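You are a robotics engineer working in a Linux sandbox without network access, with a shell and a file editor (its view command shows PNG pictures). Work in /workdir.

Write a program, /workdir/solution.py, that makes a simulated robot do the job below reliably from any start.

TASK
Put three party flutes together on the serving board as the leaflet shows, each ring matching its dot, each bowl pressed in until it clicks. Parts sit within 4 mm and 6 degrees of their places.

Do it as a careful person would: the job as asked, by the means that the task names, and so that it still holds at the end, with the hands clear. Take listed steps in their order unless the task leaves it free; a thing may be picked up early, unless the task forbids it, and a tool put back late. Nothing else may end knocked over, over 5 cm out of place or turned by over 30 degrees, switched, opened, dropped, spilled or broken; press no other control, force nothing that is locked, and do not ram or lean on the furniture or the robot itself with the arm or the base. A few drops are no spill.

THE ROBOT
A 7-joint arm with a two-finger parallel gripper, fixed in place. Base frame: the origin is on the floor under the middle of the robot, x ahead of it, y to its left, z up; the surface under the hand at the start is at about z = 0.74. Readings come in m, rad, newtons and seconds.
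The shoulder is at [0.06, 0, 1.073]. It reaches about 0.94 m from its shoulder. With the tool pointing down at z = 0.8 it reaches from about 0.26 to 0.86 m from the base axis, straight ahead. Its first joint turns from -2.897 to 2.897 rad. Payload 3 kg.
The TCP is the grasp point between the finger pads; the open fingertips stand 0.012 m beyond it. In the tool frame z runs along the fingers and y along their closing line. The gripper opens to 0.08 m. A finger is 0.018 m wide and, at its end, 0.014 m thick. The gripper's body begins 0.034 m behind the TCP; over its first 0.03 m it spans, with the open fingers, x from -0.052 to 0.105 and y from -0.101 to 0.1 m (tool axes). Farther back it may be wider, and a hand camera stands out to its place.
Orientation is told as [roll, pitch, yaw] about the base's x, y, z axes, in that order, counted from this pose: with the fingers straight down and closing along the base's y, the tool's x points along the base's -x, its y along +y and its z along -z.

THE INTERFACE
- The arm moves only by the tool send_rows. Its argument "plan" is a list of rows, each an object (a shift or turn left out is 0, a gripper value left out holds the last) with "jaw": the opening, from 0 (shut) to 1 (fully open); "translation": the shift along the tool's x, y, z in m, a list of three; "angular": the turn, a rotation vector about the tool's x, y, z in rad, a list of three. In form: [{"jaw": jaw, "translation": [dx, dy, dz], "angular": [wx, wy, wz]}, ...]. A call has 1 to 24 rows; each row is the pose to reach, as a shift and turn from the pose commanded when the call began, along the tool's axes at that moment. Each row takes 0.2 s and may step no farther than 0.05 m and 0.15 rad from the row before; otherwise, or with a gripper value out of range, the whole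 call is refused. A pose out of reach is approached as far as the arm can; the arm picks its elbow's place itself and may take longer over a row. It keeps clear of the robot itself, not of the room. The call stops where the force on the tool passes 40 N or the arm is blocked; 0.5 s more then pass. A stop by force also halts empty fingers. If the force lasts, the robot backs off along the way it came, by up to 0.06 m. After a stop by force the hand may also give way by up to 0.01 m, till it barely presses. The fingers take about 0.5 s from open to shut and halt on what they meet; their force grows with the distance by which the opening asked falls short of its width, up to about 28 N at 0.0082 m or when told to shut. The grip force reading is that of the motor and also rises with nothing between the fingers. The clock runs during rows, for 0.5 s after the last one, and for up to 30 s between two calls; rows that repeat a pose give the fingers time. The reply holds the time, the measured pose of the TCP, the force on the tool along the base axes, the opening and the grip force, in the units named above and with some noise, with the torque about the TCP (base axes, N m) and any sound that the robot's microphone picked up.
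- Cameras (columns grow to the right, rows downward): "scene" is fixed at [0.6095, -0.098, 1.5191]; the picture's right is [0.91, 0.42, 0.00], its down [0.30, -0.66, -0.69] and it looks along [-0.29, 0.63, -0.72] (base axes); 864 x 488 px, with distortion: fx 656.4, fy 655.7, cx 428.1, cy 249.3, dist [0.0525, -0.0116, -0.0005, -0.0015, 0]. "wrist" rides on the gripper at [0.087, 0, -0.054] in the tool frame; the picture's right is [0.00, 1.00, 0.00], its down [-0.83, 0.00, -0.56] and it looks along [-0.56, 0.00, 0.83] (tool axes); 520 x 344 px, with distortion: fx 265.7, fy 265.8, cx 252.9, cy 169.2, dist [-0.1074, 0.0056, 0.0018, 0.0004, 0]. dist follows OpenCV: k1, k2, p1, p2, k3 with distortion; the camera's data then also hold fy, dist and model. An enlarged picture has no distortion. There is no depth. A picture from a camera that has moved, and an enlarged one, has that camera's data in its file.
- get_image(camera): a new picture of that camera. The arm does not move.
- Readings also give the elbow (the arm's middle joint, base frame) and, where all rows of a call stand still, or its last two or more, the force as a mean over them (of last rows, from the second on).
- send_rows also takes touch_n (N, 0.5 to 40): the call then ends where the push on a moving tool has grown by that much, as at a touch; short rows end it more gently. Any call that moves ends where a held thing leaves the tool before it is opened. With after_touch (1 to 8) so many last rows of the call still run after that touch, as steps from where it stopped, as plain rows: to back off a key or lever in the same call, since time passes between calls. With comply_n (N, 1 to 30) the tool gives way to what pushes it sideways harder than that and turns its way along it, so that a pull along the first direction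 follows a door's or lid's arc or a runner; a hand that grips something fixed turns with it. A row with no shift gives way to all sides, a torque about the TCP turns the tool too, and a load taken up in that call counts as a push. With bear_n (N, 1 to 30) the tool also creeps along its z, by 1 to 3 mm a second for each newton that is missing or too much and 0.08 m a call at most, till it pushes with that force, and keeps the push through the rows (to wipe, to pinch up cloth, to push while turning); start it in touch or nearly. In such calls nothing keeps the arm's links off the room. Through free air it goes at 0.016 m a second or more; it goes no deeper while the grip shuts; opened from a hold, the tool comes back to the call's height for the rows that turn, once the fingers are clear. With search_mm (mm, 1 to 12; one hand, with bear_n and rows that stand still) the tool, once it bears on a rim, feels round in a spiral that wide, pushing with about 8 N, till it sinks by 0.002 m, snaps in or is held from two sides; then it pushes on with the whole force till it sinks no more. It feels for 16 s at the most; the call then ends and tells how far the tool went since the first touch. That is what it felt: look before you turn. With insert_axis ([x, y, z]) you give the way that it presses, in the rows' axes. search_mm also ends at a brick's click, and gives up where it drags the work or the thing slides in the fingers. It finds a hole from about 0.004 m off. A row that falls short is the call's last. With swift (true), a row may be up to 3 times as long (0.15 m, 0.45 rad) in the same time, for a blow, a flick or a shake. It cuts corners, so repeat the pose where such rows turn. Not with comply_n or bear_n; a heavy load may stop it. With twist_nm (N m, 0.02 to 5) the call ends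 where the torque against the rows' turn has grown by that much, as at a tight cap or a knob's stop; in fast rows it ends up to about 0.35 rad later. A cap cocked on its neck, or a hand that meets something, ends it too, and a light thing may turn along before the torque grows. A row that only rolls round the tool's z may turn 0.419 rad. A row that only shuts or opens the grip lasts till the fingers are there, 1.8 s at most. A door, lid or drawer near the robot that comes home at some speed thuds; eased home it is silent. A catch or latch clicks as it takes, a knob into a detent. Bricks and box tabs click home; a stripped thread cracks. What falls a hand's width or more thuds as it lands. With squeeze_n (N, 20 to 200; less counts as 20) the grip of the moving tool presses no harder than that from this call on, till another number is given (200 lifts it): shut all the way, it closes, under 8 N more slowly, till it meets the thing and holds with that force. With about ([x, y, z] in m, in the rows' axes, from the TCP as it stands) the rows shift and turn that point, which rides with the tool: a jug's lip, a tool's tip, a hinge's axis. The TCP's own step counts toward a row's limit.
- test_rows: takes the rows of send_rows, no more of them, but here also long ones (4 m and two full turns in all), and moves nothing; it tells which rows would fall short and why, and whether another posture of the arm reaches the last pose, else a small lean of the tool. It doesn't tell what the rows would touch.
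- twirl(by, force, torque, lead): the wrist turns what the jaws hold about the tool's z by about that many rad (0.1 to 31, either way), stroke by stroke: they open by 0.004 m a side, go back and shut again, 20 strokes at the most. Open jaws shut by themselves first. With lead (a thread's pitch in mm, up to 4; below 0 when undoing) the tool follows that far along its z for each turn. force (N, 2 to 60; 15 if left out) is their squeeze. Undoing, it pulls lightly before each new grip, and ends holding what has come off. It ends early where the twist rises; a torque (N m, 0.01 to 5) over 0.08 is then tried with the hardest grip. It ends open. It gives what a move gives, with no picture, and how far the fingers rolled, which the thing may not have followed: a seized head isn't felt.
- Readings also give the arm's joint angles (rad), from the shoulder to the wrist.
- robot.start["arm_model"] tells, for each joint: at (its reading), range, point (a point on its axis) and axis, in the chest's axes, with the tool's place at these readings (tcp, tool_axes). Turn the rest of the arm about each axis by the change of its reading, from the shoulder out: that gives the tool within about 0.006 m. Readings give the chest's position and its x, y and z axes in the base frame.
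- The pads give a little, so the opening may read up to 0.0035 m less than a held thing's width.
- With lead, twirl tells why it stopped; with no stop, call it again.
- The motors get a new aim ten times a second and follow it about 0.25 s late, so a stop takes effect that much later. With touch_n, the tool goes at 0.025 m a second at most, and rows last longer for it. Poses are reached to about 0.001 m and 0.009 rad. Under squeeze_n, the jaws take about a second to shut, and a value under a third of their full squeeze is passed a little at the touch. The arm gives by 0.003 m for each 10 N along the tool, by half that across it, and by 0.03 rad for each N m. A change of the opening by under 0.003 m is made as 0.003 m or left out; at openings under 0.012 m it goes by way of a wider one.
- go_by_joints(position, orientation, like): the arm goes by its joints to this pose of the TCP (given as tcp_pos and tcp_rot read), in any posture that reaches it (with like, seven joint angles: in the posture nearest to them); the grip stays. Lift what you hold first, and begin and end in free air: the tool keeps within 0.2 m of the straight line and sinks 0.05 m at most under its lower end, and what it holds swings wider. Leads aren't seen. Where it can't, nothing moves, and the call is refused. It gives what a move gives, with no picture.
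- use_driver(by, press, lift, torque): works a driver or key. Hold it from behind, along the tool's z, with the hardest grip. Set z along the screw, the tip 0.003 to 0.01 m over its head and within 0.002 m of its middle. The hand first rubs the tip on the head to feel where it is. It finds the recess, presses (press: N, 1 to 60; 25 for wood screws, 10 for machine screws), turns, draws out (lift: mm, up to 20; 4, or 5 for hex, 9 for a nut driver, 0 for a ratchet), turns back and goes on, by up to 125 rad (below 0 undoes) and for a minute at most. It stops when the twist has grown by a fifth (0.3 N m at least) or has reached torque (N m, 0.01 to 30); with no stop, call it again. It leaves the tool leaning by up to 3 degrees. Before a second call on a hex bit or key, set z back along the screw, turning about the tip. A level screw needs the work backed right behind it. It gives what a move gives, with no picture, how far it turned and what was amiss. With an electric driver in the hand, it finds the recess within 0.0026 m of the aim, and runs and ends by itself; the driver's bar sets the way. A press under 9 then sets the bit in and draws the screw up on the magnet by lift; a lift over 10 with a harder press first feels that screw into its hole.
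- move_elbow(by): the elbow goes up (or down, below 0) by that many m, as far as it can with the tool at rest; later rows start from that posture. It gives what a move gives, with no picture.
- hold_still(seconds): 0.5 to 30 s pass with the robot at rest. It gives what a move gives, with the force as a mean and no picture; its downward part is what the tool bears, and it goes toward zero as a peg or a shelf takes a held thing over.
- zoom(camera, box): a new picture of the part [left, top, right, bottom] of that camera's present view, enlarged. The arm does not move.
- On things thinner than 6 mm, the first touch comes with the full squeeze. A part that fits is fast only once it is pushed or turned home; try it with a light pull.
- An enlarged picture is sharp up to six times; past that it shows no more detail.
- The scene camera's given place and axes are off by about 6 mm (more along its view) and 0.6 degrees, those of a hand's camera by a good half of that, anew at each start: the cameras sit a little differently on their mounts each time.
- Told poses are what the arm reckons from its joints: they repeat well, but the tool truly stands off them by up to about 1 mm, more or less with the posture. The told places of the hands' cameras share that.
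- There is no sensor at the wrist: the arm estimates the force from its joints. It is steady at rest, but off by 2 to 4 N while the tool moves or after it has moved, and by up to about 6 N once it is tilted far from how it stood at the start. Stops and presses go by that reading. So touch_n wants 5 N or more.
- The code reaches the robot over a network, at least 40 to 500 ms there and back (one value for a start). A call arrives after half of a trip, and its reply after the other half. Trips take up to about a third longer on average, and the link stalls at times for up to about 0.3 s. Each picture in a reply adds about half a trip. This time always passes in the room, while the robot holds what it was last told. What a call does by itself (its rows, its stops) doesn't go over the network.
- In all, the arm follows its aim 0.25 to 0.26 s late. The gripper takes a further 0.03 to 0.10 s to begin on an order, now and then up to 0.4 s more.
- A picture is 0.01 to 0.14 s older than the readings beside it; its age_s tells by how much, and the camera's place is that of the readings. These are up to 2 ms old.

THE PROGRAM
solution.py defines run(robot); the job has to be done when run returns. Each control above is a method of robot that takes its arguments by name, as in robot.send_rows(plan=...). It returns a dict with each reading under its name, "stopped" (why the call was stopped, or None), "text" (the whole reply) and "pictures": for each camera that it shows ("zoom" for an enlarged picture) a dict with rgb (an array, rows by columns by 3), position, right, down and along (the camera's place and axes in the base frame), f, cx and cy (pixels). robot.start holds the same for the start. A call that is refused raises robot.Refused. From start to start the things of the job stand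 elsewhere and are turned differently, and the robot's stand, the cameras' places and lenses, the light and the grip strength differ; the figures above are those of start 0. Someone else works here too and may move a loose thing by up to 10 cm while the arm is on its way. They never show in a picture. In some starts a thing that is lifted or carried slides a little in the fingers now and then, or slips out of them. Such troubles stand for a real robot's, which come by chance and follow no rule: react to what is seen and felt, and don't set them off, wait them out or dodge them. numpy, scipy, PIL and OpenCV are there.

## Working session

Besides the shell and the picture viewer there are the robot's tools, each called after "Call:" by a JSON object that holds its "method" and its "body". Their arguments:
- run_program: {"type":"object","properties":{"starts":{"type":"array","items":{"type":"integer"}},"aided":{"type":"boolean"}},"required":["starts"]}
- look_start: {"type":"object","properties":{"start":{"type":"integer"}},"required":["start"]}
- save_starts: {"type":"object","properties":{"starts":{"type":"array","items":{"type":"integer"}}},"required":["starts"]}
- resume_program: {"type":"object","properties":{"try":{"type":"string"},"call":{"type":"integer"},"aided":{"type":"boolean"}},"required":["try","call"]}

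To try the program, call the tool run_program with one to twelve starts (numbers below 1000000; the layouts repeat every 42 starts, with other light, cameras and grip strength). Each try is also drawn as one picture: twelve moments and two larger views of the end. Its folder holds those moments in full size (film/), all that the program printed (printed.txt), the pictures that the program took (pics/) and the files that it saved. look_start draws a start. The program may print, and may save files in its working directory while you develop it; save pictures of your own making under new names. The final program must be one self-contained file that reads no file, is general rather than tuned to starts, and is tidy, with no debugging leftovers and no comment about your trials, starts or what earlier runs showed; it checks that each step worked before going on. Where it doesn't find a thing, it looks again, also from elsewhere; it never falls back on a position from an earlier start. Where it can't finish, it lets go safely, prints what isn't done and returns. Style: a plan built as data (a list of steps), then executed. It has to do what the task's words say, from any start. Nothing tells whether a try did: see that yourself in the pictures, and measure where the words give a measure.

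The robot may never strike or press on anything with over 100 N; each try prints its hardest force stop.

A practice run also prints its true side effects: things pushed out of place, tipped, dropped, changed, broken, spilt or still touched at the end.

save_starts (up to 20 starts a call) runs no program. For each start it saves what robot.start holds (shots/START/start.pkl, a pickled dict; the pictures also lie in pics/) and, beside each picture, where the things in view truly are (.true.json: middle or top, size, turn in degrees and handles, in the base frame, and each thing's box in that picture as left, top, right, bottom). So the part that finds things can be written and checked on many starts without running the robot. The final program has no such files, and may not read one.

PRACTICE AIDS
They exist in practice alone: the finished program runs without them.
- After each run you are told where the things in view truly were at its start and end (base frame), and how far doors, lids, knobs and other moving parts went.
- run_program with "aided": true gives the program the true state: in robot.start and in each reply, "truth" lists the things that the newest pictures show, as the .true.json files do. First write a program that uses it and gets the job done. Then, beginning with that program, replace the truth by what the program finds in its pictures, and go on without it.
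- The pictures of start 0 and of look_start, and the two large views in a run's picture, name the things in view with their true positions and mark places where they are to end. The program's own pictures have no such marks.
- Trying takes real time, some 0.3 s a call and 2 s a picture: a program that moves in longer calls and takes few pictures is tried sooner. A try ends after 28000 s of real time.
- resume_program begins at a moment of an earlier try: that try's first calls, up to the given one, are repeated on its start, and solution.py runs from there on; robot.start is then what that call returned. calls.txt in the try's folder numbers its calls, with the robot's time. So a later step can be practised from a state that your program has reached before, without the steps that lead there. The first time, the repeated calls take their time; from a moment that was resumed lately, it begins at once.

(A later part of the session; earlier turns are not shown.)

```bash
cd /workdir && wc -l src/*.py && cat src/a_head.py src/b_view.py
```

```text
  254 src/a_head.py
  310 src/b_view.py
  156 src/c_arm.py
  203 src/d_room.py
  189 src/e_plan.py
  120 src/f_hand.py
  578 src/g_job.py
 1810 total
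"""Put three party flutes together on the serving board.

The leaflet's order is kept: the feet go into the board's recesses, each ring goes
over the foot beside the dot of its colour, and the bowls, which stand upside down,
are taken from the side, turned over and pressed in until they click.

Lengths are in metres, angles in radians and forces in newtons.
"""
import heapq
import itertools
import warnings
from collections import Counter
from dataclasses import dataclass, replace
from functools import cached_property, lru_cache, partial
from typing import Callable

import cv2
import numpy as np
from scipy import ndimage
from scipy.optimize import least_squares
from scipy.spatial.transform import Rotation

UP = np.array([0.0, 0.0, 1.0])
FINGERS_DOWN = np.diag([-1.0, 1.0, -1.0])
COLOURS = ("red", "teal", "purple")


class Setback(Exception):
    """A step did not go as planned and has to be taken up again."""


# ---------------------------------------------------------------- geometry

def unit(vector):
    return np.asarray(vector, float) / np.linalg.norm(vector)


def heading(angle):
    return np.array([np.cos(angle), np.sin(angle), 0.0])


def bearing(vector):
    return np.arctan2(vector[1], vector[0])


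def full_circle(count):
    return np.linspace(-np.pi, np.pi, count, endpoint=False)


def turn(vector):
    return cv2.Rodrigues(np.asarray(vector, float))[0]


def turn_vector(matrix):
    return Rotation.from_matrix(matrix).as_rotvec()


def angle_between(a, b):
    return np.arctan2(np.linalg.norm(np.cross(a, b)), a @ b)


def square_to(axis):
    return unit(np.cross(axis, np.eye(3)[np.abs(axis).argmin()]))


def least_turn(a, b):
    """The smallest rotation that takes direction a to direction b."""
    about = np.cross(a, b)
    about = unit(about) if np.linalg.norm(about) > 1e-9 else square_to(a)
    return turn(about * angle_between(a, b))


def to_segment(points, a, b):
    share = np.clip((points - a) @ (b - a) / ((b - a) @ (b - a)), 0, 1)
    return np.linalg.norm(points - a - np.outer(share, b - a), axis=1)


def hull_order(points):
    return cv2.convexHull(points.astype(np.float32), returnPoints=False)[:, 0]


def hull(points):
    return points[hull_order(points)]


def edge_normals(polygon):
    edges = np.roll(polygon, -1, axis=0) - polygon
    return edges[:, ::-1] * [1, -1] / np.linalg.norm(edges, axis=1, keepdims=True)


def outside(polygons, points):
    """Signed distance of plane points from a union of convex polygons."""
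    distances = []
    for polygon in polygons:
        normals = edge_normals(polygon)
        distances.append((points @ normals.T - (normals * polygon).sum(1)).max(1))
    return np.min(distances, axis=0)


def disc(radius):
    return cv2.getStructuringElement(cv2.MORPH_ELLIPSE, (2 * radius + 1,) * 2)


def paint(mask, polygon, value=1, grow=0):
    corners = np.round(np.clip(polygon, -2e4, 2e4)).astype(np.int32)
    cv2.fillConvexPoly(mask, corners, value)
    if grow:
        cv2.polylines(mask, [corners], True, value, int(2 * grow))


@dataclass(eq=False)
class Pose:
    """A frame: its origin, and its axes as columns."""
    place: np.ndarray
    axes: np.ndarray

    def out(self, points):
        return np.asarray(points) @ self.axes.T + self.place

    def into(self, points):
        return (np.asarray(points) - self.place) @ self.axes

    def inverse(self):
        return Pose(-self.place @ self.axes, self.axes.T)

    def shifted(self, by):
        return Pose(self.place + by, self.axes)

    def line_to(self, goal, stride=0.04, swing=0.12):
        """Evenly spaced poses that lead from here to the goal."""
        shift, spin = goal.place - self.place, turn_vector(goal.axes @ self.axes.T)
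        count = int(max(np.linalg.norm(shift) / stride, np.linalg.norm(spin) / swing)) + 1
        return [Pose(self.place + shift * share, turn(spin * share) @ self.axes)
                for share in np.arange(1, count + 1) / count]


# ---------------------------------------------------------------- the things of the job

class Shape:
    """A turned shape made of convex pieces, each a list of (height, radius) in mm."""

    def __init__(self, waist, *pieces, creases=()):
        self.waist = waist / 1000                  # height of the thickest place
        self.creases = np.array(creases) / 1000    # circles that show within the outline
        self.pieces = [np.array(piece) / 1000 for piece in pieces]
        self.length, self.radius = np.vstack(self.pieces).max(0)
        self.sections = [hull(np.vstack([piece, piece * [1, -1]])) for piece in self.pieces]


SHAPES = {
    "dot": Shape(0, [(0, 11), (0.1, 11)]),
    "foot": Shape(3, [(0, 27.4), (2.1, 28.7), (8.5, 7.8)], [(6, 7.8), (31.3, 7.8), (32, 7.1)], creases=[(32, 5.5)]),
    "ring": Shape(5.5, [(0, 13.8), (1.6, 15.5), (9.4, 15.5), (11, 13.8)], creases=[(11, 9.5)]),
    "bowl": Shape(45, [(0, 22.2), (12, 23.5), (30, 24), (50, 23.8), (60, 23.2), (70, 21.4), (80, 18.7),
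                       (90, 15.6), (106, 5.3)],
                  [(104, 5.3), (131.5, 5.3)],
                  [(130.6, 5.3), (136.4, 6.7), (140, 6.7)],
                  [(138, 3.7), (150.5, 3.7), (152, 2.3)],
                  creases=[(0, 22.2), (3, 22.5), (106, 5.3), (140, 6.7)]),
}
PARTS = {("foot", "gold"): 3, ("bowl", "pink"): 3, **{("ring", colour): 1 for colour in COLOURS}}
PIN_LENGTH = 0.012
RING_REST = 0.008                          # height of a ring's underside on its foot


@dataclass(eq=False)
class Thing:
    """A turned thing. A bowl's axis runs from its rim to its pin."""
    kind: str
    colour: str
    base: np.ndarray
    axis: np.ndarray

    @property
    def shape(self):
        return SHAPES[self.kind]

    @property
    def middle(self):
        return self.at(self.shape.waist)

    @property
    def sort(self):
        return self.kind, self.colour

    @property
    def standing(self):
        return self.axis[2] > 0.995

    def at(self, height):
        return self.base + height * self.axis

    def agrees_with(self, other):
        return (self.sort == other.sort and np.linalg.norm(self.middle - other.middle) < 0.004
                and angle_between(self.axis, other.axis) < 0.08)

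    def moved(self, by):
        return replace(self, base=by.out(self.base), axis=by.axes @ self.axis)

    def circles(self, sizes, count):
        """Points round the axis for each (height, radius)."""
        across, angles = square_to(self.axis), full_circle(count)
        circle = np.outer(np.cos(angles), across) + np.outer(np.sin(angles), np.cross(self.axis, across))
        return [self.at(height) + radius * circle for height, radius in sizes]

    def surface(self, count, girth=1.0):
        """Points round each convex piece."""
        return [np.vstack(self.circles(piece * [1, girth], count)) for piece in self.shape.pieces]

    def distance(self, points):
        offsets = points - self.base
        heights = offsets @ self.axis
        radii = np.sqrt(np.maximum((offsets ** 2).sum(1) - heights ** 2, 0))
        return outside(self.shape.sections, np.column_stack([heights, radii]))


@dataclass(eq=False)
class Board:
    """The serving board. Its frame lies in the middle of its top, x along its length."""
    frame: Pose
    colours: tuple

    SIZE = np.array([0.270, 0.104, 0.018])
    PITCH, DOT_Y, RECESS_Y, RECESS_RADIUS, RECESS_DEPTH = 0.088, -0.037, 0.0105, 0.0293, 0.006

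    def spot(self, colour, y, z=0.0):
        return self.frame.out([(self.colours.index(colour) - 1) * self.PITCH, y, z])

    @cached_property
    def dots(self):
        return [Thing("dot", colour, self.spot(colour, self.DOT_Y), UP) for colour in self.colours]

    def seat(self, kind, colour):
        """The part as it is to end at the dot of this colour."""
        floor = self.spot(colour, self.RECESS_Y, -self.RECESS_DEPTH)
        if kind == "foot":
            return Thing(kind, "gold", floor, UP)
        if kind == "ring":
            return Thing(kind, colour, floor + RING_REST * UP, UP)
        rim = SHAPES["foot"].length + SHAPES["bowl"].length - PIN_LENGTH
        return Thing(kind, "pink", floor + rim * UP, -UP)

    def nudged(self, shift, angle):
        return replace(self, frame=Pose(self.frame.place + shift, turn(angle * UP) @ self.frame.axes))

    def corners(self):
        signs = np.array(list(itertools.product((-0.5, 0.5), (-0.5, 0.5), (-1, 0))))
        return self.frame.out(signs * self.SIZE)

    def distance(self, points):
        beyond = np.abs(self.frame.into(points) + UP * self.SIZE / 2) - self.SIZE / 2
        return np.linalg.norm(np.maximum(beyond, 0), axis=-1) + np.minimum(beyond.max(-1), 0)


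# ---------------------------------------------------------------- seeing

# Hue, its tolerance (degrees), and the least and the greatest saturation.
TINTS = {"gold": (42, 11, 0.30, 1.1), "red": (1, 14, 0.42, 1.1), "teal": (183, 16, 0.28, 1.1),
         "purple": (269, 16, 0.25, 1.1), "pink": (2, 19, 0.11, 0.58)}
TINTED_GIRTH = 0.96                        # a bowl's clear wall mirrors at its very edge

# How far a fit may shift a thing along x, y and z and turn it about them.
STANDING = (0.03, 0.03, 0, 0, 0, 0)
LYING = (0.03, 0.03, 0, 0, 0, 0.5)
ANYHOW = (0.02, 0.02, 0.02, 0.4, 0.4, 0.4)
NEARBY = (0.004, 0.004, 0.0003, 0, 0, 0.03)
SEATED = (0.002, 0.002, 0.002, 0.04, 0.04, 0)
# The same in the fingers, which close along y; z is the part's axis.
SLID = {"foot": (0.0003, 0.0007, 0.006, 0.003, 0.005, 0), "ring": (0.0006, 0.0007, 0.006, 0.003, 0.005, 0),
        "bowl": (0.002, 0.0007, 0.006, 0.003, 0.005, 0)}
SWUNG = (0.004, 0.0007, 0.007, 0.003, 0.15, 0)


class View:
    """A picture without lens distortion or colour cast, and the camera that took it."""

    def __init__(self, picture, mount):
        rgb = np.asarray(picture["rgb"], np.float32) / 255
        self.told = Pose(np.array(picture["position"]),
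                         np.column_stack([picture[key] for key in ("right", "down", "along")]))
        self.remount(mount)
        self.focal, self.centre = picture["f"], np.array([picture["cx"], picture["cy"]])
        self.hidden = np.zeros(rgb.shape[:2], np.uint8)
        pixels = rgb[::3, ::3].reshape(-1, 3)
        pixels = pixels[(pixels.max(1) < 0.95) & (pixels.min(1) > np.maximum(0.12, 0.7 * pixels.max(1)))]
        if len(pixels) > 500:
            rgb = rgb / np.median(pixels / pixels.mean(1, keepdims=True), axis=0)
        if picture.get("dist") is not None:
            rgb = self.straighten(rgb, picture)
        self.rgb = cv2.GaussianBlur(rgb, (0, 0), 0.7)
        self.hue, self.saturation, self.value = cv2.split(cv2.cvtColor(self.rgb, cv2.COLOR_RGB2HSV))
        self.masks = {}

    def straighten(self, rgb, picture, border=32):
        (cx, cy), (rows, columns) = self.centre, rgb.shape[:2]
        lens = np.array([[self.focal, 0, cx], [0, picture.get("fy", self.focal), cy], [0, 0, 1]])
        ideal = np.array([[self.focal, 0, cx + border], [0, self.focal, cy + border], [0, 0, 1]])
        x, y = cv2.initUndistortRectifyMap(lens, np.array(picture["dist"], float), None, ideal,
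                                           (columns + 2 * border, rows + 2 * border), cv2.CV_32FC1)
        self.centre = self.centre + border
        self.hidden = ((x < 1) | (x > columns - 2) | (y < 1) | (y > rows - 2)).astype(np.uint8)
        return cv2.remap(rgb, x, y, cv2.INTER_LINEAR, borderMode=cv2.BORDER_REPLICATE)

    def remount(self, mount):
        """Correct the camera's told pose by a shift and a turn in its own axes."""
        self.camera = Pose(self.told.out(mount[:3]), self.told.axes @ turn(mount[3:]))

    def depth(self, points):
        return self.camera.into(points)[..., 2]

    def scale(self, point):
        """Pixels per metre at a point."""
        return self.focal / max(self.depth(point), 0.02)

    def project(self, points):
        local = self.camera.into(points)
        return self.centre + self.focal * local[..., :2] / np.maximum(local[..., 2:], 0.005)

    def rays(self, pixels):
        return (np.asarray(pixels) - self.centre) / self.focal @ self.camera.axes[:, :2].T + self.camera.axes[:, 2]

    def on_level(self, pixels, height):
        """Where the rays through pixels meet a level plane."""
        rays = self.rays(pixels)
        return self.camera.place + rays * (height - self.camera.place[2]) / np.minimum(rays[..., 2:], -1e-3)

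    def sample(self, image, pixels, beyond=0):
        return ndimage.map_coordinates(image, [pixels[..., 1], pixels[..., 0]], np.float32, 1, cval=beyond)

    def shows(self, pixels):
        return self.sample(self.hidden, pixels, beyond=1) < 0.5

    def hide(self, boxes, balls):
        """Mark the pixels that the robot covers."""
        for corners in boxes:
            if self.depth(corners).min() > 0.02:
                paint(self.hidden, hull(self.project(corners)), grow=3)
        for *centre, radius in balls:
            if self.depth(centre) > 3 * radius:
                pixel = np.round(self.project(centre)).astype(int).tolist()
                cv2.circle(self.hidden, pixel, int((radius + 0.015) * self.scale(centre)), 1, -1)

    def mask(self, colour, lax=False):
        """The pixels of a colour; if lax, also where it is washed out, and with a bowl's gilt rim."""
        if (colour, lax) not in self.masks:
            hue, tolerance, least, most = TINTS[colour]
            mask = ((np.abs((self.hue - hue + 180) % 360 - 180) < tolerance) & (self.value > 0.08)
                    & (self.saturation > (min(least, 0.25) if lax else least)) & (self.saturation < most))
            if lax and colour == "pink":
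                mask |= (self.hue < 53) & (self.saturation > 0.3)
            self.masks[colour, lax] = mask.astype(np.uint8)
        return self.masks[colour, lax]

    def plain(self, grey):
        """Pixels that look like bare table of the given brightness."""
        shade = np.log(cv2.GaussianBlur(self.value, (0, 0), 1.0) / grey + 1e-3)
        even = cv2.morphologyEx(shade, cv2.MORPH_GRADIENT, disc(1)) < 0.14
        return ((self.saturation < 0.11) & (shade > -0.75) & (shade < 0.36) & even).astype(np.uint8)

    def loops(self, thing, tinted=True):
        """For each convex piece of a thing, the points on it that make its outline, or that of its colour."""
        girth = TINTED_GIRTH if tinted and thing.kind == "bowl" else 1.0
        return [points[hull_order(self.project(points))] for points in thing.surface(48, girth)]

    def outlines(self, thing):
        return [self.project(loop) for loop in self.loops(thing)]

    def cover(self, things, grow=0.0):
        mask = np.zeros_like(self.hidden)
        for thing in things:
            if self.depth(thing.middle) > 0.03:
                for polygon in self.outlines(thing):
                    paint(mask, polygon, grow=np.ceil(grow * self.scale(thing.middle)))
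        return mask

    def presence(self, thing):
        """The share of a thing's picture that is not blank, or None where too little of it shows."""
        if self.shows(self.project(np.vstack(thing.surface(8)))).mean() < 0.7:
            return None
        covered = self.cover([thing]) > self.hidden
        if covered.sum() < 20:
            return None
        return np.mean((self.saturation[covered] > 0.1) | (self.value[covered] < 0.2))

    def trace(self, loops, count, creases=()):
        """Points spread along the common outline of loops and along creases, with their normals in the picture."""
        polygons = [self.project(loop) for loop in (*loops, *creases)]
        spacing = sum(cv2.arcLength(polygon.astype(np.float32), True) for polygon in polygons) / count
        points, normals = [], []
        for index, (loop, polygon) in enumerate(zip((*loops, *creases), polygons)):
            run_up = np.r_[0, np.cumsum(np.linalg.norm(np.roll(polygon, -1, axis=0) - polygon, axis=1))]
            marks = np.arange(0, run_up[-1] - 1e-6, spacing)
            spots = np.column_stack([np.interp(marks, run_up, np.r_[column, column[0]]) for column in loop.T])
            kept = (outside(polygons[:len(loops)], self.project(spots)) > -0.2) | (index >= len(loops))
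            points.append(spots[kept])
            normals.append(edge_normals(polygon)[np.searchsorted(run_up, marks[kept], "right") - 1])
        return np.vstack(points), np.vstack(normals)

    def rim(self, thing, count=140):
        """Pixels along a thing's expected outline, with their outward normals."""
        points, normals = self.trace(self.loops(thing), count)
        return self.project(points), normals

    @cached_property
    def grain(self):
        """How sharply the colour changes at each pixel, as a vector at twice the angle of that change."""
        slopes = 8 * (cv2.Scharr(self.rgb, -1, 1, 0) + 1j * cv2.Scharr(self.rgb, -1, 0, 1))
        grain = (slopes ** 2).sum(2) / ((np.abs(slopes) ** 2).sum(2) + 1) ** 0.75 * (1 - self.hidden)
        return np.dstack([grain.real, grain.imag]).astype(np.float32)

    def agreement(self, points, normals, blur):
        """For each row of points on a contour, how well they lie on edges that run the same way."""
        pixels = self.project(points).astype(np.float32)
        grain = cv2.remap(cv2.GaussianBlur(self.grain, (0, 0), blur), pixels, None, cv2.INTER_LINEAR)
        twice = (normals @ [1, 1j]) ** 2
        return (grain[..., 0] * twice.real + grain[..., 1] * twice.imag).mean(-1)

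    def edges(self, thing, reach):
        """Where the thing's colour ends near its expected outline, and how much of that outline shows."""
        pixels, normals = self.rim(thing)
        shown = self.shows(pixels)
        pixels, normals = pixels[shown], normals[shown]
        if len(pixels) < 8:
            return np.zeros((0, 2)), len(shown)
        span = max(reach * self.scale(thing.middle), 3.0)
        steps = np.arange(-span - 2, span + 2.1, 0.5)
        lines = pixels[:, None] + steps[:, None] * normals[:, None]
        tinted = self.sample(self.mask(thing.colour, lax=True), lines)
        colours = np.stack([self.sample(channel, lines) for channel in cv2.split(self.rgb)], axis=-1)
        contrast = np.linalg.norm(ndimage.gaussian_filter1d(colours, 1.0, axis=1, order=1), axis=-1)
        ending = -ndimage.gaussian_filter1d(tinted, 4.0, axis=1, order=1, mode="nearest")
        fitting = (ending > 0.045) & self.shows(lines) & (np.abs(steps) <= span)
        merit = fitting * np.sqrt(contrast) * (np.abs(ending) / (1 + (steps / span) ** 2)) ** 0.3
        rows = np.flatnonzero(fitting.any(1))
        best = merit[rows].argmax(1)
        before, peak, after = (contrast[rows, best + k] for k in (-1, 0, 1))
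        fine = np.clip(0.5 * (after - before) / np.maximum(2 * peak - before - after, 1e-6), -1.5, 1.5)
        return pixels[rows] + (steps[best] + 0.5 * fine)[:, None] * normals[rows], max(shown.sum(), 0.3 * len(shown))

    def misfit(self, thing, edges):
        """Distances of edge pixels from the thing's outline, in units of what a good fit leaves."""
        leeway = 0.0007 if thing.kind == "bowl" else 0.0003
        return outside(self.outlines(thing), edges) / max(0.5, leeway * self.scale(thing.middle))

    def support(self, thing):
        """The share of the thing's expected outline that the picture bears out."""
        edges, expected = self.edges(thing, 0.003)
        return np.sum(np.abs(self.misfit(thing, edges)) < 3) / expected

    def spill(self, thing, others):
        """The share of the thing's outline beyond which a like colour goes on, other things apart."""
        pixels, normals = self.rim(thing)
        pixels = pixels + (3 + 0.003 * self.scale(thing.middle)) * normals
        hue, tolerance, least, _ = TINTS[thing.colour]
        like = (np.abs((self.hue - hue + 180) % 360 - 180) < tolerance + 10) & (self.saturation > 0.8 * least)
        return self.sample(like & ~self.hidden & ~self.cover(others, 0.003), pixels).mean()

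    def blobs(self, mask, least):
        """The middles and half widths of the thick places in a mask, thickest first."""
        thickness = cv2.distanceTransform(mask, cv2.DIST_L2, 5)
        for _ in range(25):
            _, half_width, _, pixel = cv2.minMaxLoc(thickness)
            if half_width < least:
                return
            yield np.array(pixel, float), half_width
            cv2.circle(thickness, pixel, int(1.8 * half_width) + 1, 0, -1)


def soften(misfit):
    """Residuals that give stray edge pixels little say."""
    return np.sign(misfit) * np.sqrt(np.log1p(misfit ** 2))


def adjust(views, build, count, reaches):
    """The values, each of spread 1, for which the things build(values) lie on their pictured outlines."""
    values = np.zeros(count)
    for reach in reaches:
        found = [(view, index, view.edges(thing, reach)[0])
                 for index, thing in enumerate(build(values)) for view in views]

        def residuals(trial):
            things, slack = build(trial), reach / reaches[-1]
            return np.concatenate([trial / slack] + [soften(view.misfit(things[index], edges) / slack)
                                                     for view, index, edges in found if len(edges)])

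        def slopes(trial):
            here = residuals(trial)
            return np.column_stack([(residuals(trial + step) - here) / 1e-3 for step in 1e-3 * np.eye(count)])

        values = least_squares(residuals, values, slopes, method="lm", max_nfev=10, ftol=1e-3).x
    return values


def fit(views, thing, freedom, axes=np.eye(3), reaches=(0.012, 0.005, 0.002)):
    """The thing, moved within the given freedom (along the given axes) onto its pictured outline."""
    freedom = np.array(freedom, float)
    free = np.flatnonzero(freedom)

    def build(values):
        change = np.zeros(6)
        change[free] = values * freedom[free]
        spin = turn(axes @ change[3:])
        return [thing.moved(Pose(thing.middle + axes @ change[:3] - spin @ thing.middle, spin))]

    return build(adjust(views, build, len(free), reaches))[0]


def match(view, thing, freedom, frame=None, crowd=1500):
    """The thing, moved in a frame so that all its contours lie on the picture's edges, and how well they do.

    This is finer than a fit to the thing's colour. A crowd of trial moves is bred from its best members
    while the picture is made ever sharper.
    """
    def moves(trials):
        spins = Rotation.from_rotvec((trials * freedom)[:, 3:] @ frame.axes.T).as_matrix()
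        return frame.out((trials * freedom)[:, :3]) - spins @ frame.place, spins

    frame, dice = frame or Pose(thing.middle, np.eye(3)), np.random.default_rng(0)
    best = Pose(np.zeros(3), np.eye(3))
    trials = dice.normal(size=(2 * crowd, 6)) * dice.uniform(0, 1.5, (2 * crowd, 1))
    for blur in np.geomspace(3.5, 0.3, 14):
        moved = thing.moved(best)
        points, normals = view.trace(view.loops(moved, tinted=False), 400, moved.circles(thing.shape.creases, 48))
        shown = view.shows(view.project(points))
        if shown.sum() < 40:
            return thing, 0.0
        shifts, spins = moves(trials)
        points = best.into(points[shown]) @ spins.transpose(0, 2, 1) + shifts[:, None]
        scores = view.agreement(points, normals[shown], blur)
        order = np.argsort(-scores / np.prod(1 + trials ** 2, axis=1) ** 0.04)[:40]
        best = Pose(shifts[order[0]], spins[order[0]])
        a, b, c = trials[dice.choice(order, (3, crowd))]
        trials = np.vstack([trials[order], a + 0.6 * (b - c) + 0.02 * blur * dice.normal(size=(crowd, 6))])
    return thing.moved(best), scores[order[0]]


def fit_board(views, board, shift=0.01, angle=0.1):
    def build(values):
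        return board.nudged(np.r_[shift * values[:2], 0], angle * values[2])

    return build(adjust(views, lambda values: build(values).dots, 3, (0.008, 0.002)))


def find_board(view, top):
    """The board in a view: three evenly spaced dots in a row with dark recesses beside them."""
    spots = []
    for colour in COLOURS:
        seen = [(view.on_level(pixel, top), size) for pixel, size in view.blobs(view.mask(colour), 1.5)]
        spots.append([spot for spot, size in seen if 0.3 < size / view.scale(spot) / SHAPES["dot"].radius < 1.5])
    for trio in itertools.product(*spots):
        for order in itertools.permutations(range(3)):
            first, middle, last = (trio[index] for index in order)
            if (abs(np.linalg.norm(last - first) - 2 * Board.PITCH) > 0.014
                    or np.linalg.norm((first + last) / 2 - middle) > 0.008):
                continue
            axes = turn(bearing(last - first) * UP)
            board = Board(Pose(middle - Board.DOT_Y * axes[:, 1], axes), tuple(COLOURS[index] for index in order))
            row = board.frame.out([[k * Board.PITCH / 2, Board.RECESS_Y, 0] for k in range(-2, 3)])
            whiteness = view.sample(view.rgb.min(2), view.project(row))
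            if whiteness[1::2].mean() > 1.3 * whiteness[::2].mean():
                return fit_board([view], board)
    return None
```

```bash
cd /workdir && cat src/c_arm.py src/d_room.py
```

```text
# ---------------------------------------------------------------- the arm's model

OPEN = 0.08
LENS = np.array([0.087, 0.0, -0.054])      # the wrist camera in the tool frame
LENS_SLANT = 0.598                         # between the camera's view and the tool's z
POST = np.array([[-0.175, 0.16, 0.7], [-0.175, 0.16, 1.7]])     # on the robot's own stand

# The hand as boxes in the tool frame: the ranges of x, y and z.
HAND = [((-0.025, 0.025), (-0.102, 0.102), (-0.060, -0.034)),
        ((-0.032, 0.032), (-0.104, 0.104), (-0.140, -0.060)),
        ((-0.052, -0.028), (-0.018, 0.018), (-0.082, -0.041)),
        ((0.030, 0.072), (-0.006, 0.006), (-0.100, -0.068)),
        ((0.070, 0.105), (-0.015, 0.015), (-0.077, -0.040))]
WRIST = np.array([[0, 0, z, 0.048] for z in np.linspace(-0.25, -0.125, 6)])


def hand_boxes(opening):
    boxes = list(HAND)
    for side in (-1, 1):
        for half_width, inner, outer, z in ((0.009, 0, 0.015, (-0.007, 0.012)),
                                            (0.0105, 0.008, 0.027, (-0.034, -0.007))):
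            y = (side * (opening / 2 + inner), side * (opening / 2 + outer))
            boxes.append(((-half_width, half_width), y, z))
    return boxes


@lru_cache(maxsize=32)
def hand_skin(opening):
    """Points about a centimetre apart all over the hand, in the tool frame."""
    skin = []
    for box in hand_boxes(opening):
        lines = [np.linspace(a, b, int(abs(b - a) / 0.013) + 2) for a, b in box]
        lattice = np.stack(np.meshgrid(*lines, indexing="ij"), axis=-1)
        on_skin = np.ones(lattice.shape[:3], bool)
        on_skin[1:-1, 1:-1, 1:-1] = False
        skin.append(lattice[on_skin])
    return np.vstack(skin)


def hand_balls(pose, opening, held=None):
    """The hand and what it holds as rows of (x, y, z, radius)."""
    points = np.vstack([hand_skin(round(opening, 3))] + (held.surface(10) if held else []))
    balls = np.vstack([np.pad(points, ((0, 0), (0, 1))), WRIST])
    return np.column_stack([pose.out(balls[:, :3]), balls[:, 3]])


def turns(axis, angles):
    return Rotation.from_rotvec(np.outer(angles, axis)).as_matrix()


def angle_about(axis, a, b):
    return np.arctan2(np.cross(a, b) @ axis, (a * b).sum(-1) - (a @ axis) * (b @ axis))


def two_turns(first, second, a, b, branch):
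    """Angles x and y with turn(x * first) @ turn(y * second) @ a = b, and where they exist."""
    cosine, normal = first @ second, np.cross(first, second)
    u = (b @ first - cosine * (a @ second)) / (1 - cosine ** 2)
    v = (a @ second - cosine * (b @ first)) / (1 - cosine ** 2)
    rest = ((a * a).sum(-1) - u ** 2 - v ** 2 - 2 * u * v * cosine) / (normal @ normal)
    between = np.outer(u, first) + np.outer(v, second) + np.outer(branch * np.sqrt(rest.clip(0)), normal)
    return angle_about(first, between, b), angle_about(second, a, between), rest > 0


class Arm:
    """The arm's kinematics and bulk."""

    def __init__(self, start):
        model = start["arm_model"]
        chest = Pose(np.array(start["chest position"]), np.array(start["chest axes"]).T)
        self.zero = np.array(model["at"])
        self.low, self.high = np.array(model["range"]).T
        self.low[3] = max(self.low[3], 0.5)        # the elbow is not to be stretched,
        self.low[5] = max(self.low[5], -0.15)      # nor the wrist bent backwards,
        self.high[5] = min(self.high[5], 2.4)      # nor the hand folded onto the forearm
        self.points = chest.out(model["point"])
        self.axes = np.array([unit(chest.axes @ axis) for axis in model["axis"]])
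        self.rest = Pose(chest.out(model["tcp"]), turn(turn_vector(chest.axes @ np.array(model["tool_axes"]).T)))
        shoulder, _, upper, elbow, wrist = self.points[:5]
        hinge, along, side = self.axes[3:6]
        self.links = [(2, np.linspace(shoulder, upper, 5)[2:], 0.07),
                      (3, np.linspace(elbow - 0.055 * hinge, elbow + 0.055 * hinge, 2), 0.07),
                      (4, np.linspace(wrist - 0.3 * along, wrist, 7), 0.06),
                      (4, np.linspace(wrist - 0.18 * along, wrist, 5) + 0.075 * side, 0.058)]

    def frames(self, joints):
        """How each link has moved from where the model was told."""
        frames, frame = [], Pose(np.zeros(3), np.eye(3))
        for point, axis, angle in zip(self.points, self.axes, joints - self.zero):
            spin = turn(axis * angle)
            frame = Pose(frame.out(point - spin @ point), frame.axes @ spin)
            frames.append(frame)
        return frames

    def tool(self, joints):
        last = self.frames(joints)[-1]
        return Pose(last.out(self.rest.place), last.axes @ self.rest.axes)

    def balls(self, joints):
        frames = self.frames(joints)
        return np.vstack([np.column_stack([frames[link].out(centres), np.full(len(centres), radius)])
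                          for link, centres, radius in self.links])

    def leeway(self, joints):
        return np.minimum(joints - self.low, self.high - joints)

    def own_gap(self, joints, hand):
        """How far the hand and the forearm keep from the rest of the robot."""
        links, shoulder = self.balls(joints), self.points[0]
        upper = self.frames(joints)[2].out(self.points[2])
        tests = [(np.vstack([hand, links[-9:]]), shoulder - 0.3 * UP, shoulder, 0.13),
                 (hand, shoulder, upper, 0.09),
                 (np.vstack([hand, links]), *POST, 0.04)]
        return min((to_segment(balls[:, :3], a, b) - balls[:, 3]).min() - radius for balls, a, b, radius in tests)

    def postures(self, pose):
        """The joint angles that reach a pose, solved for a sweep of the last joint."""
        sweep = np.linspace(self.low[6], self.high[6], 100) - self.zero[6]
        d7, wrist_branch, shoulder_branch = (grid.ravel() for grid in np.meshgrid(sweep, (-1, 1), (-1, 1)))
        axes, (shoulder, _, _, elbow, wrist, _, flange) = self.axes, self.points
        whole = pose.axes @ self.rest.axes.T
        six = whole @ turns(axes[6], -d7)
        back = shoulder - pose.place - whole @ (flange - self.rest.place) - six @ (wrist - flange)
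        fore, upper = wrist - elbow, shoulder - elbow
        cosine = (fore @ fore + upper @ upper - (back ** 2).sum(1)) / (2 * np.sqrt((fore @ fore) * (upper @ upper)))
        d4 = angle_about(axes[3], fore, upper) - np.arccos(cosine.clip(-1, 1))
        d5, d6, solved = two_turns(axes[4], axes[5], np.einsum("nji,nj->ni", six, back),
                                   turns(axes[3], -d4) @ upper - fore, wrist_branch)
        three = six @ turns(axes[5], -d6) @ turns(axes[4], -d5) @ turns(axes[3], -d4)
        d1, d2, _ = two_turns(axes[0], axes[1], axes[2], three @ axes[2], shoulder_branch)
        d3 = angle_about(axes[2], axes[3], turns(axes[1], -d2) @ turns(axes[0], -d1) @ three @ axes[3])
        middle = (self.low + self.high) / 2
        joints = self.zero + np.column_stack([d1, d2, d3, d4, d5, d6, d7])
        joints = (joints - middle + np.pi) % (2 * np.pi) - np.pi + middle
        return joints[solved & (np.abs(cosine) < 1) & (self.leeway(joints).min(1) > 0.08)]

    def follow(self, joints, poses):
        """The postures along these poses when the joints move as little as they can, as far as they get."""
        path = []
        for pose in poses:
            for _ in range(8):
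                frames = self.frames(joints)
                place = frames[-1].out(self.rest.place)
                miss = np.r_[pose.place - place, turn_vector(pose.axes @ (frames[-1].axes @ self.rest.axes).T)]
                if np.abs(miss).max() < 3e-4:
                    break
                axes = np.array([frame.axes @ axis for frame, axis in zip(frames, self.axes)])
                levers = place - np.array([frame.out(point) for frame, point in zip(frames, self.points)])
                rates = np.hstack([np.cross(axes, levers), axes])
                joints = joints + rates @ np.linalg.solve(rates.T @ rates + 1e-5 * np.eye(6), miss)
            if np.abs(miss).max() >= 3e-4 or self.leeway(joints).min() < 0.03:
                break
            path.append(joints)
        return path


# ---------------------------------------------------------------- what is known of the table

CELL = 0.01
GRID = np.stack(np.meshgrid(*[np.arange(-1.3, 1.3, CELL)] * 2, [0.0]), axis=-1)[:, :, 0]
CLUTTER_HEIGHT = 0.29                      # taken for all that is not seen to be bare table
REACH = 0.97
FARTHEST_MOVE = 0.13                       # of a thing that someone else puts elsewhere


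class Room:
    """The board, the parts, and where the table is free."""

    def __init__(self, scene):
        self.table = 0.74
        self.scene_camera = scene.camera.place
        self.centre = scene.on_level(scene.centre, self.table)
        self.board = None
        self.loose = []
        self.seated = set()
        self.mistaken = []                 # sightings that a closer look did not bear out
        self.in_scene = set()              # things that the scene camera has shown
        self.bare = np.zeros(GRID.shape[:2], bool)
        self.to_clutter = self.to_brink = np.full(GRID.shape[:2], -1.0)

    @property
    def seats(self):
        return [self.board.seat(*step) for step in sorted(self.seated)]

    def parts(self, sort):
        return [thing for thing in self.loose if thing.sort == sort]

    def missing(self, held):
        known = [thing.sort for thing in self.loose + self.seats + [held] if thing]
        return [sort for sort, count in PARTS.items() if known.count(sort) < count]

    def remember(self, thing):
        self.loose = [other for other in self.loose if other.sort != thing.sort
                      or np.linalg.norm(other.middle - thing.middle) > 1.6 * thing.shape.radius] + [thing]

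    def enter(self, thing):
        """Note a part that was searched for: it may be in its place after all."""
        steps = {(thing.kind, colour) for colour in COLOURS if thing.agrees_with(self.board.seat(thing.kind, colour))}
        self.seated |= steps
        if not steps:
            self.remember(thing)

    def forget(self, thing):
        self.loose = [other for other in self.loose if other is not thing]

    def at_rest(self, thing):
        """The thing as it would come to rest on the bare table from this pose."""
        lying = thing.kind == "bowl" and thing.axis[2] < 0.9
        axis = heading(bearing(thing.axis)) if lying else UP
        middle = np.r_[thing.middle[:2], self.table + (thing.shape.radius if lying else thing.shape.waist)]
        return replace(thing, base=middle - thing.shape.waist * axis, axis=axis)

    def plain(self, view):
        """The pixels of a view that show bare table."""
        cells = GRID + self.table * UP
        likely = (np.linalg.norm(cells - self.centre, axis=-1) < 0.5) & (self.bare if self.bare.any() else
                                                                         np.abs(np.linalg.norm(GRID, axis=-1) - 0.62) < 0.15)
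        pixels = view.project(cells[likely])
        pixels = pixels[view.shows(pixels)]
        greys = view.sample(view.value, pixels) if len(pixels) > 50 else view.value
        return view.plain(np.percentile(greys, 45))

    def chart(self, view):
        """Add to the map the bare table that a view shows joined to what is known of it."""
        cells = GRID + self.table * UP
        for thing in self.loose:
            top = thing.at(thing.shape.length) + 1e-6
            nearness = to_segment(GRID.reshape(-1, 3)[:, :2], thing.base[:2], top[:2]).reshape(self.bare.shape)
            self.bare |= nearness < thing.shape.radius + 0.018
        if self.board:
            self.bare |= self.board.distance(cells) < 0.03
        count, patches = cv2.connectedComponents(self.plain(view) & ~view.hidden, connectivity=4)
        steep = view.camera.place[2] - self.table > 0.42 * np.linalg.norm(cells - view.camera.place, axis=-1)
        pixels = view.project(cells)
        labels = ndimage.map_coordinates(patches, [pixels[..., 1], pixels[..., 0]], order=0) * steep
        joined = np.bincount(labels[self.bare], minlength=count) > 12
        self.bare |= joined[labels] & (labels > 0)

    def measure_room(self):
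        """Work out how far each cell is from unknown things, and from those or the table's edge."""
        table = ndimage.binary_opening(self.bare, iterations=2)
        radii = np.linalg.norm(GRID, axis=-1)
        sectors = np.degrees(np.arctan2(GRID[..., 1], GRID[..., 0]) + np.pi).astype(int) // 2
        edge = np.full(sectors.max() + 1, 0.6)
        np.minimum.at(edge, sectors[table], radii[table])
        clutter = ndimage.binary_opening(~self.bare & (radii > edge[sectors]), np.ones((3, 3)), border_value=1)
        distance = ndimage.distance_transform_edt
        self.to_clutter = CELL * (distance(~clutter) - distance(clutter))
        self.to_brink = CELL * distance(~clutter & (radii > edge[sectors]))

    @staticmethod
    def read(chart, points):
        cells = (points - GRID[0, 0]) / CELL
        return ndimage.map_coordinates(chart, [cells[..., 1], cells[..., 0]], order=1, mode="nearest")

    def sideroom(self):
        """A function that tells roughly how much level room balls have when they are shifted in many ways."""
        relief = np.where(self.to_clutter < 0, self.table + CLUTTER_HEIGHT, 0).astype(np.float32)
        solids = [np.vstack(thing.surface(12)) for thing in self.loose + self.seats]
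        for points in sorted(solids + ([self.board.corners()] if self.board else []), key=lambda p: p[:, 2].max()):
            paint(relief, hull((points - GRID[0, 0])[:, :2] / CELL), round(points[:, 2].max(), 3))
        tops = np.unique(relief[relief > 0])
        tiers = np.array([CELL * ndimage.distance_transform_edt(relief < top) for top in tops] + [relief * 0 + 1])

        def room(balls, shifts):
            cells = np.rint((balls[:, :2] + shifts[..., None, :2] - GRID[0, 0, :2]) / CELL).astype(int)
            cells = cells.clip(0, len(GRID) - 1)
            tier = np.searchsorted(tops, balls[:, 2] - balls[:, 3] - 0.015)
            return tiers[tier, cells[..., 1], cells[..., 0]] - balls[:, 3]

        return room

    def gaps(self, balls):
        """How much room these balls leave, beyond the least that is needed: to clutter, then to each known thing."""
        points, radii = balls[:, :3], balls[:, 3]
        heights = points[:, 2] - self.table
        gaps = [(np.maximum(self.read(self.to_clutter, points), heights - CLUTTER_HEIGHT) - radii).min(),
                (heights - radii).min() - 0.001,
                (np.linalg.norm(points - self.scene_camera, axis=1) - radii).min() - 0.05]
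        if self.board:
            gaps.append((self.board.distance(points) - radii).min() - 0.002)
        for thing in self.loose + self.seats:
            rough = to_segment(points, thing.base, thing.at(thing.shape.length)) - radii - thing.shape.radius
            near = rough < 0.04
            gaps.append((thing.distance(points[near]) - radii[near]).min() - 0.004 if near.any() else rough.min())
        return np.array(gaps)

    def free_spots(self, near):
        """Roomy places on the table, the best first."""
        cells = GRID[::3, ::3].reshape(-1, 3) + self.table * UP
        room = np.minimum(self.read(self.to_brink, cells), self.board.distance(cells))
        for thing in self.loose:
            room = np.minimum(room, thing.distance(cells))
        cost = (np.linalg.norm((cells - near)[:, :2], axis=1) - 6 * np.minimum(room, 0.15)
                + 2 * np.abs(np.linalg.norm(cells[:, :2], axis=1) - 0.6))
        return [cells[index] for index in np.argsort(cost)[:12:3] if room[index] > 0.05]

    def gone(self, view, things, fixed):
        """Those of the things whose places a view shows empty. The fixed camera may never have shown some."""
        absent = []
        for thing in things:
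            presence = view.presence(thing)
            if presence is None:
                continue
            if fixed and presence > 0.65:
                self.in_scene.add(thing)
            if presence < 0.4 and (thing in self.in_scene or not fixed):
                absent.append(thing)
        return absent

    def suspects(self, view, sort, known):
        """Pixels where a part of this sort may lie on the table or the board, besides the known things."""
        shape = SHAPES[sort[0]]
        ground = self.plain(view)
        if self.board:
            paint(ground, hull(view.project(self.board.corners())), grow=2)
        alike = [thing for thing in known if thing.colour == sort[1] or {thing.colour, sort[1]} == {"red", "pink"}]
        mask = view.mask(sort[1]) & ~view.hidden & ~view.cover(alike, 0.002)
        mask = ndimage.binary_fill_holes(cv2.morphologyEx(mask, cv2.MORPH_CLOSE, disc(1))).astype(np.uint8)
        around = np.array([heading(angle)[:2] for angle in full_circle(24)])
        for pixel, half_width in view.blobs(mask, 2):
            place = view.on_level(pixel, self.table + shape.waist)
            radius = shape.radius * view.scale(place)
            if (0.35 < half_width / radius < 2.2 and np.linalg.norm(place[:2]) < REACH
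                    and view.sample(ground, pixel + (1.8 * radius + 3) * around).mean() > 0.25):
                yield pixel

    def detect(self, view, sort, known):
        """The parts of a sort that stand upright on the table in a view."""
        found = []
        for pixel in self.suspects(view, sort, known):
            if any(outside(view.outlines(thing), pixel[None])[0] < 0 for thing in found):
                continue
            waist = SHAPES[sort[0]].waist
            thing = fit([view], Thing(*sort, view.on_level(pixel, self.table + waist) - waist * UP, UP), STANDING)
            on_board = self.board and self.board.distance(thing.base) < 0.6 * thing.shape.radius
            ruled_out = any(other.sort == sort and np.linalg.norm(other.base - thing.base) < 0.012
                            for other in found + self.mistaken)
            if (not on_board and not ruled_out and view.support(thing) > 0.62 and view.presence(thing)
                    and view.spill(thing, known + self.loose) < (0.3 if thing.kind == "bowl" else 0.12)):
                found.append(thing)
        return found

    def observe(self, view, held=None, fixed=False):
        """Bring the list of loose parts up to date with a view; tell whether any of them has moved."""
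        gone = self.gone(view, self.loose, fixed)
        self.loose = [thing for thing in self.loose if thing not in gone]
        known = self.seats + [thing for thing in self.loose if not thing.standing] + ([held] if held else [])
        changed = bool(gone)
        for sort in self.missing(held) if fixed else PARTS:
            for thing in self.detect(view, sort, known + (self.board.dots if self.board else [])):
                apart = min((np.linalg.norm(other.base - thing.base) for other in self.parts(sort)), default=np.inf)
                new = apart > 0.012 and (apart < FARTHEST_MOVE or sort in self.missing(held))
                if new or apart <= 0.012 and not fixed:
                    self.remember(thing)
                changed |= new
        return changed
```

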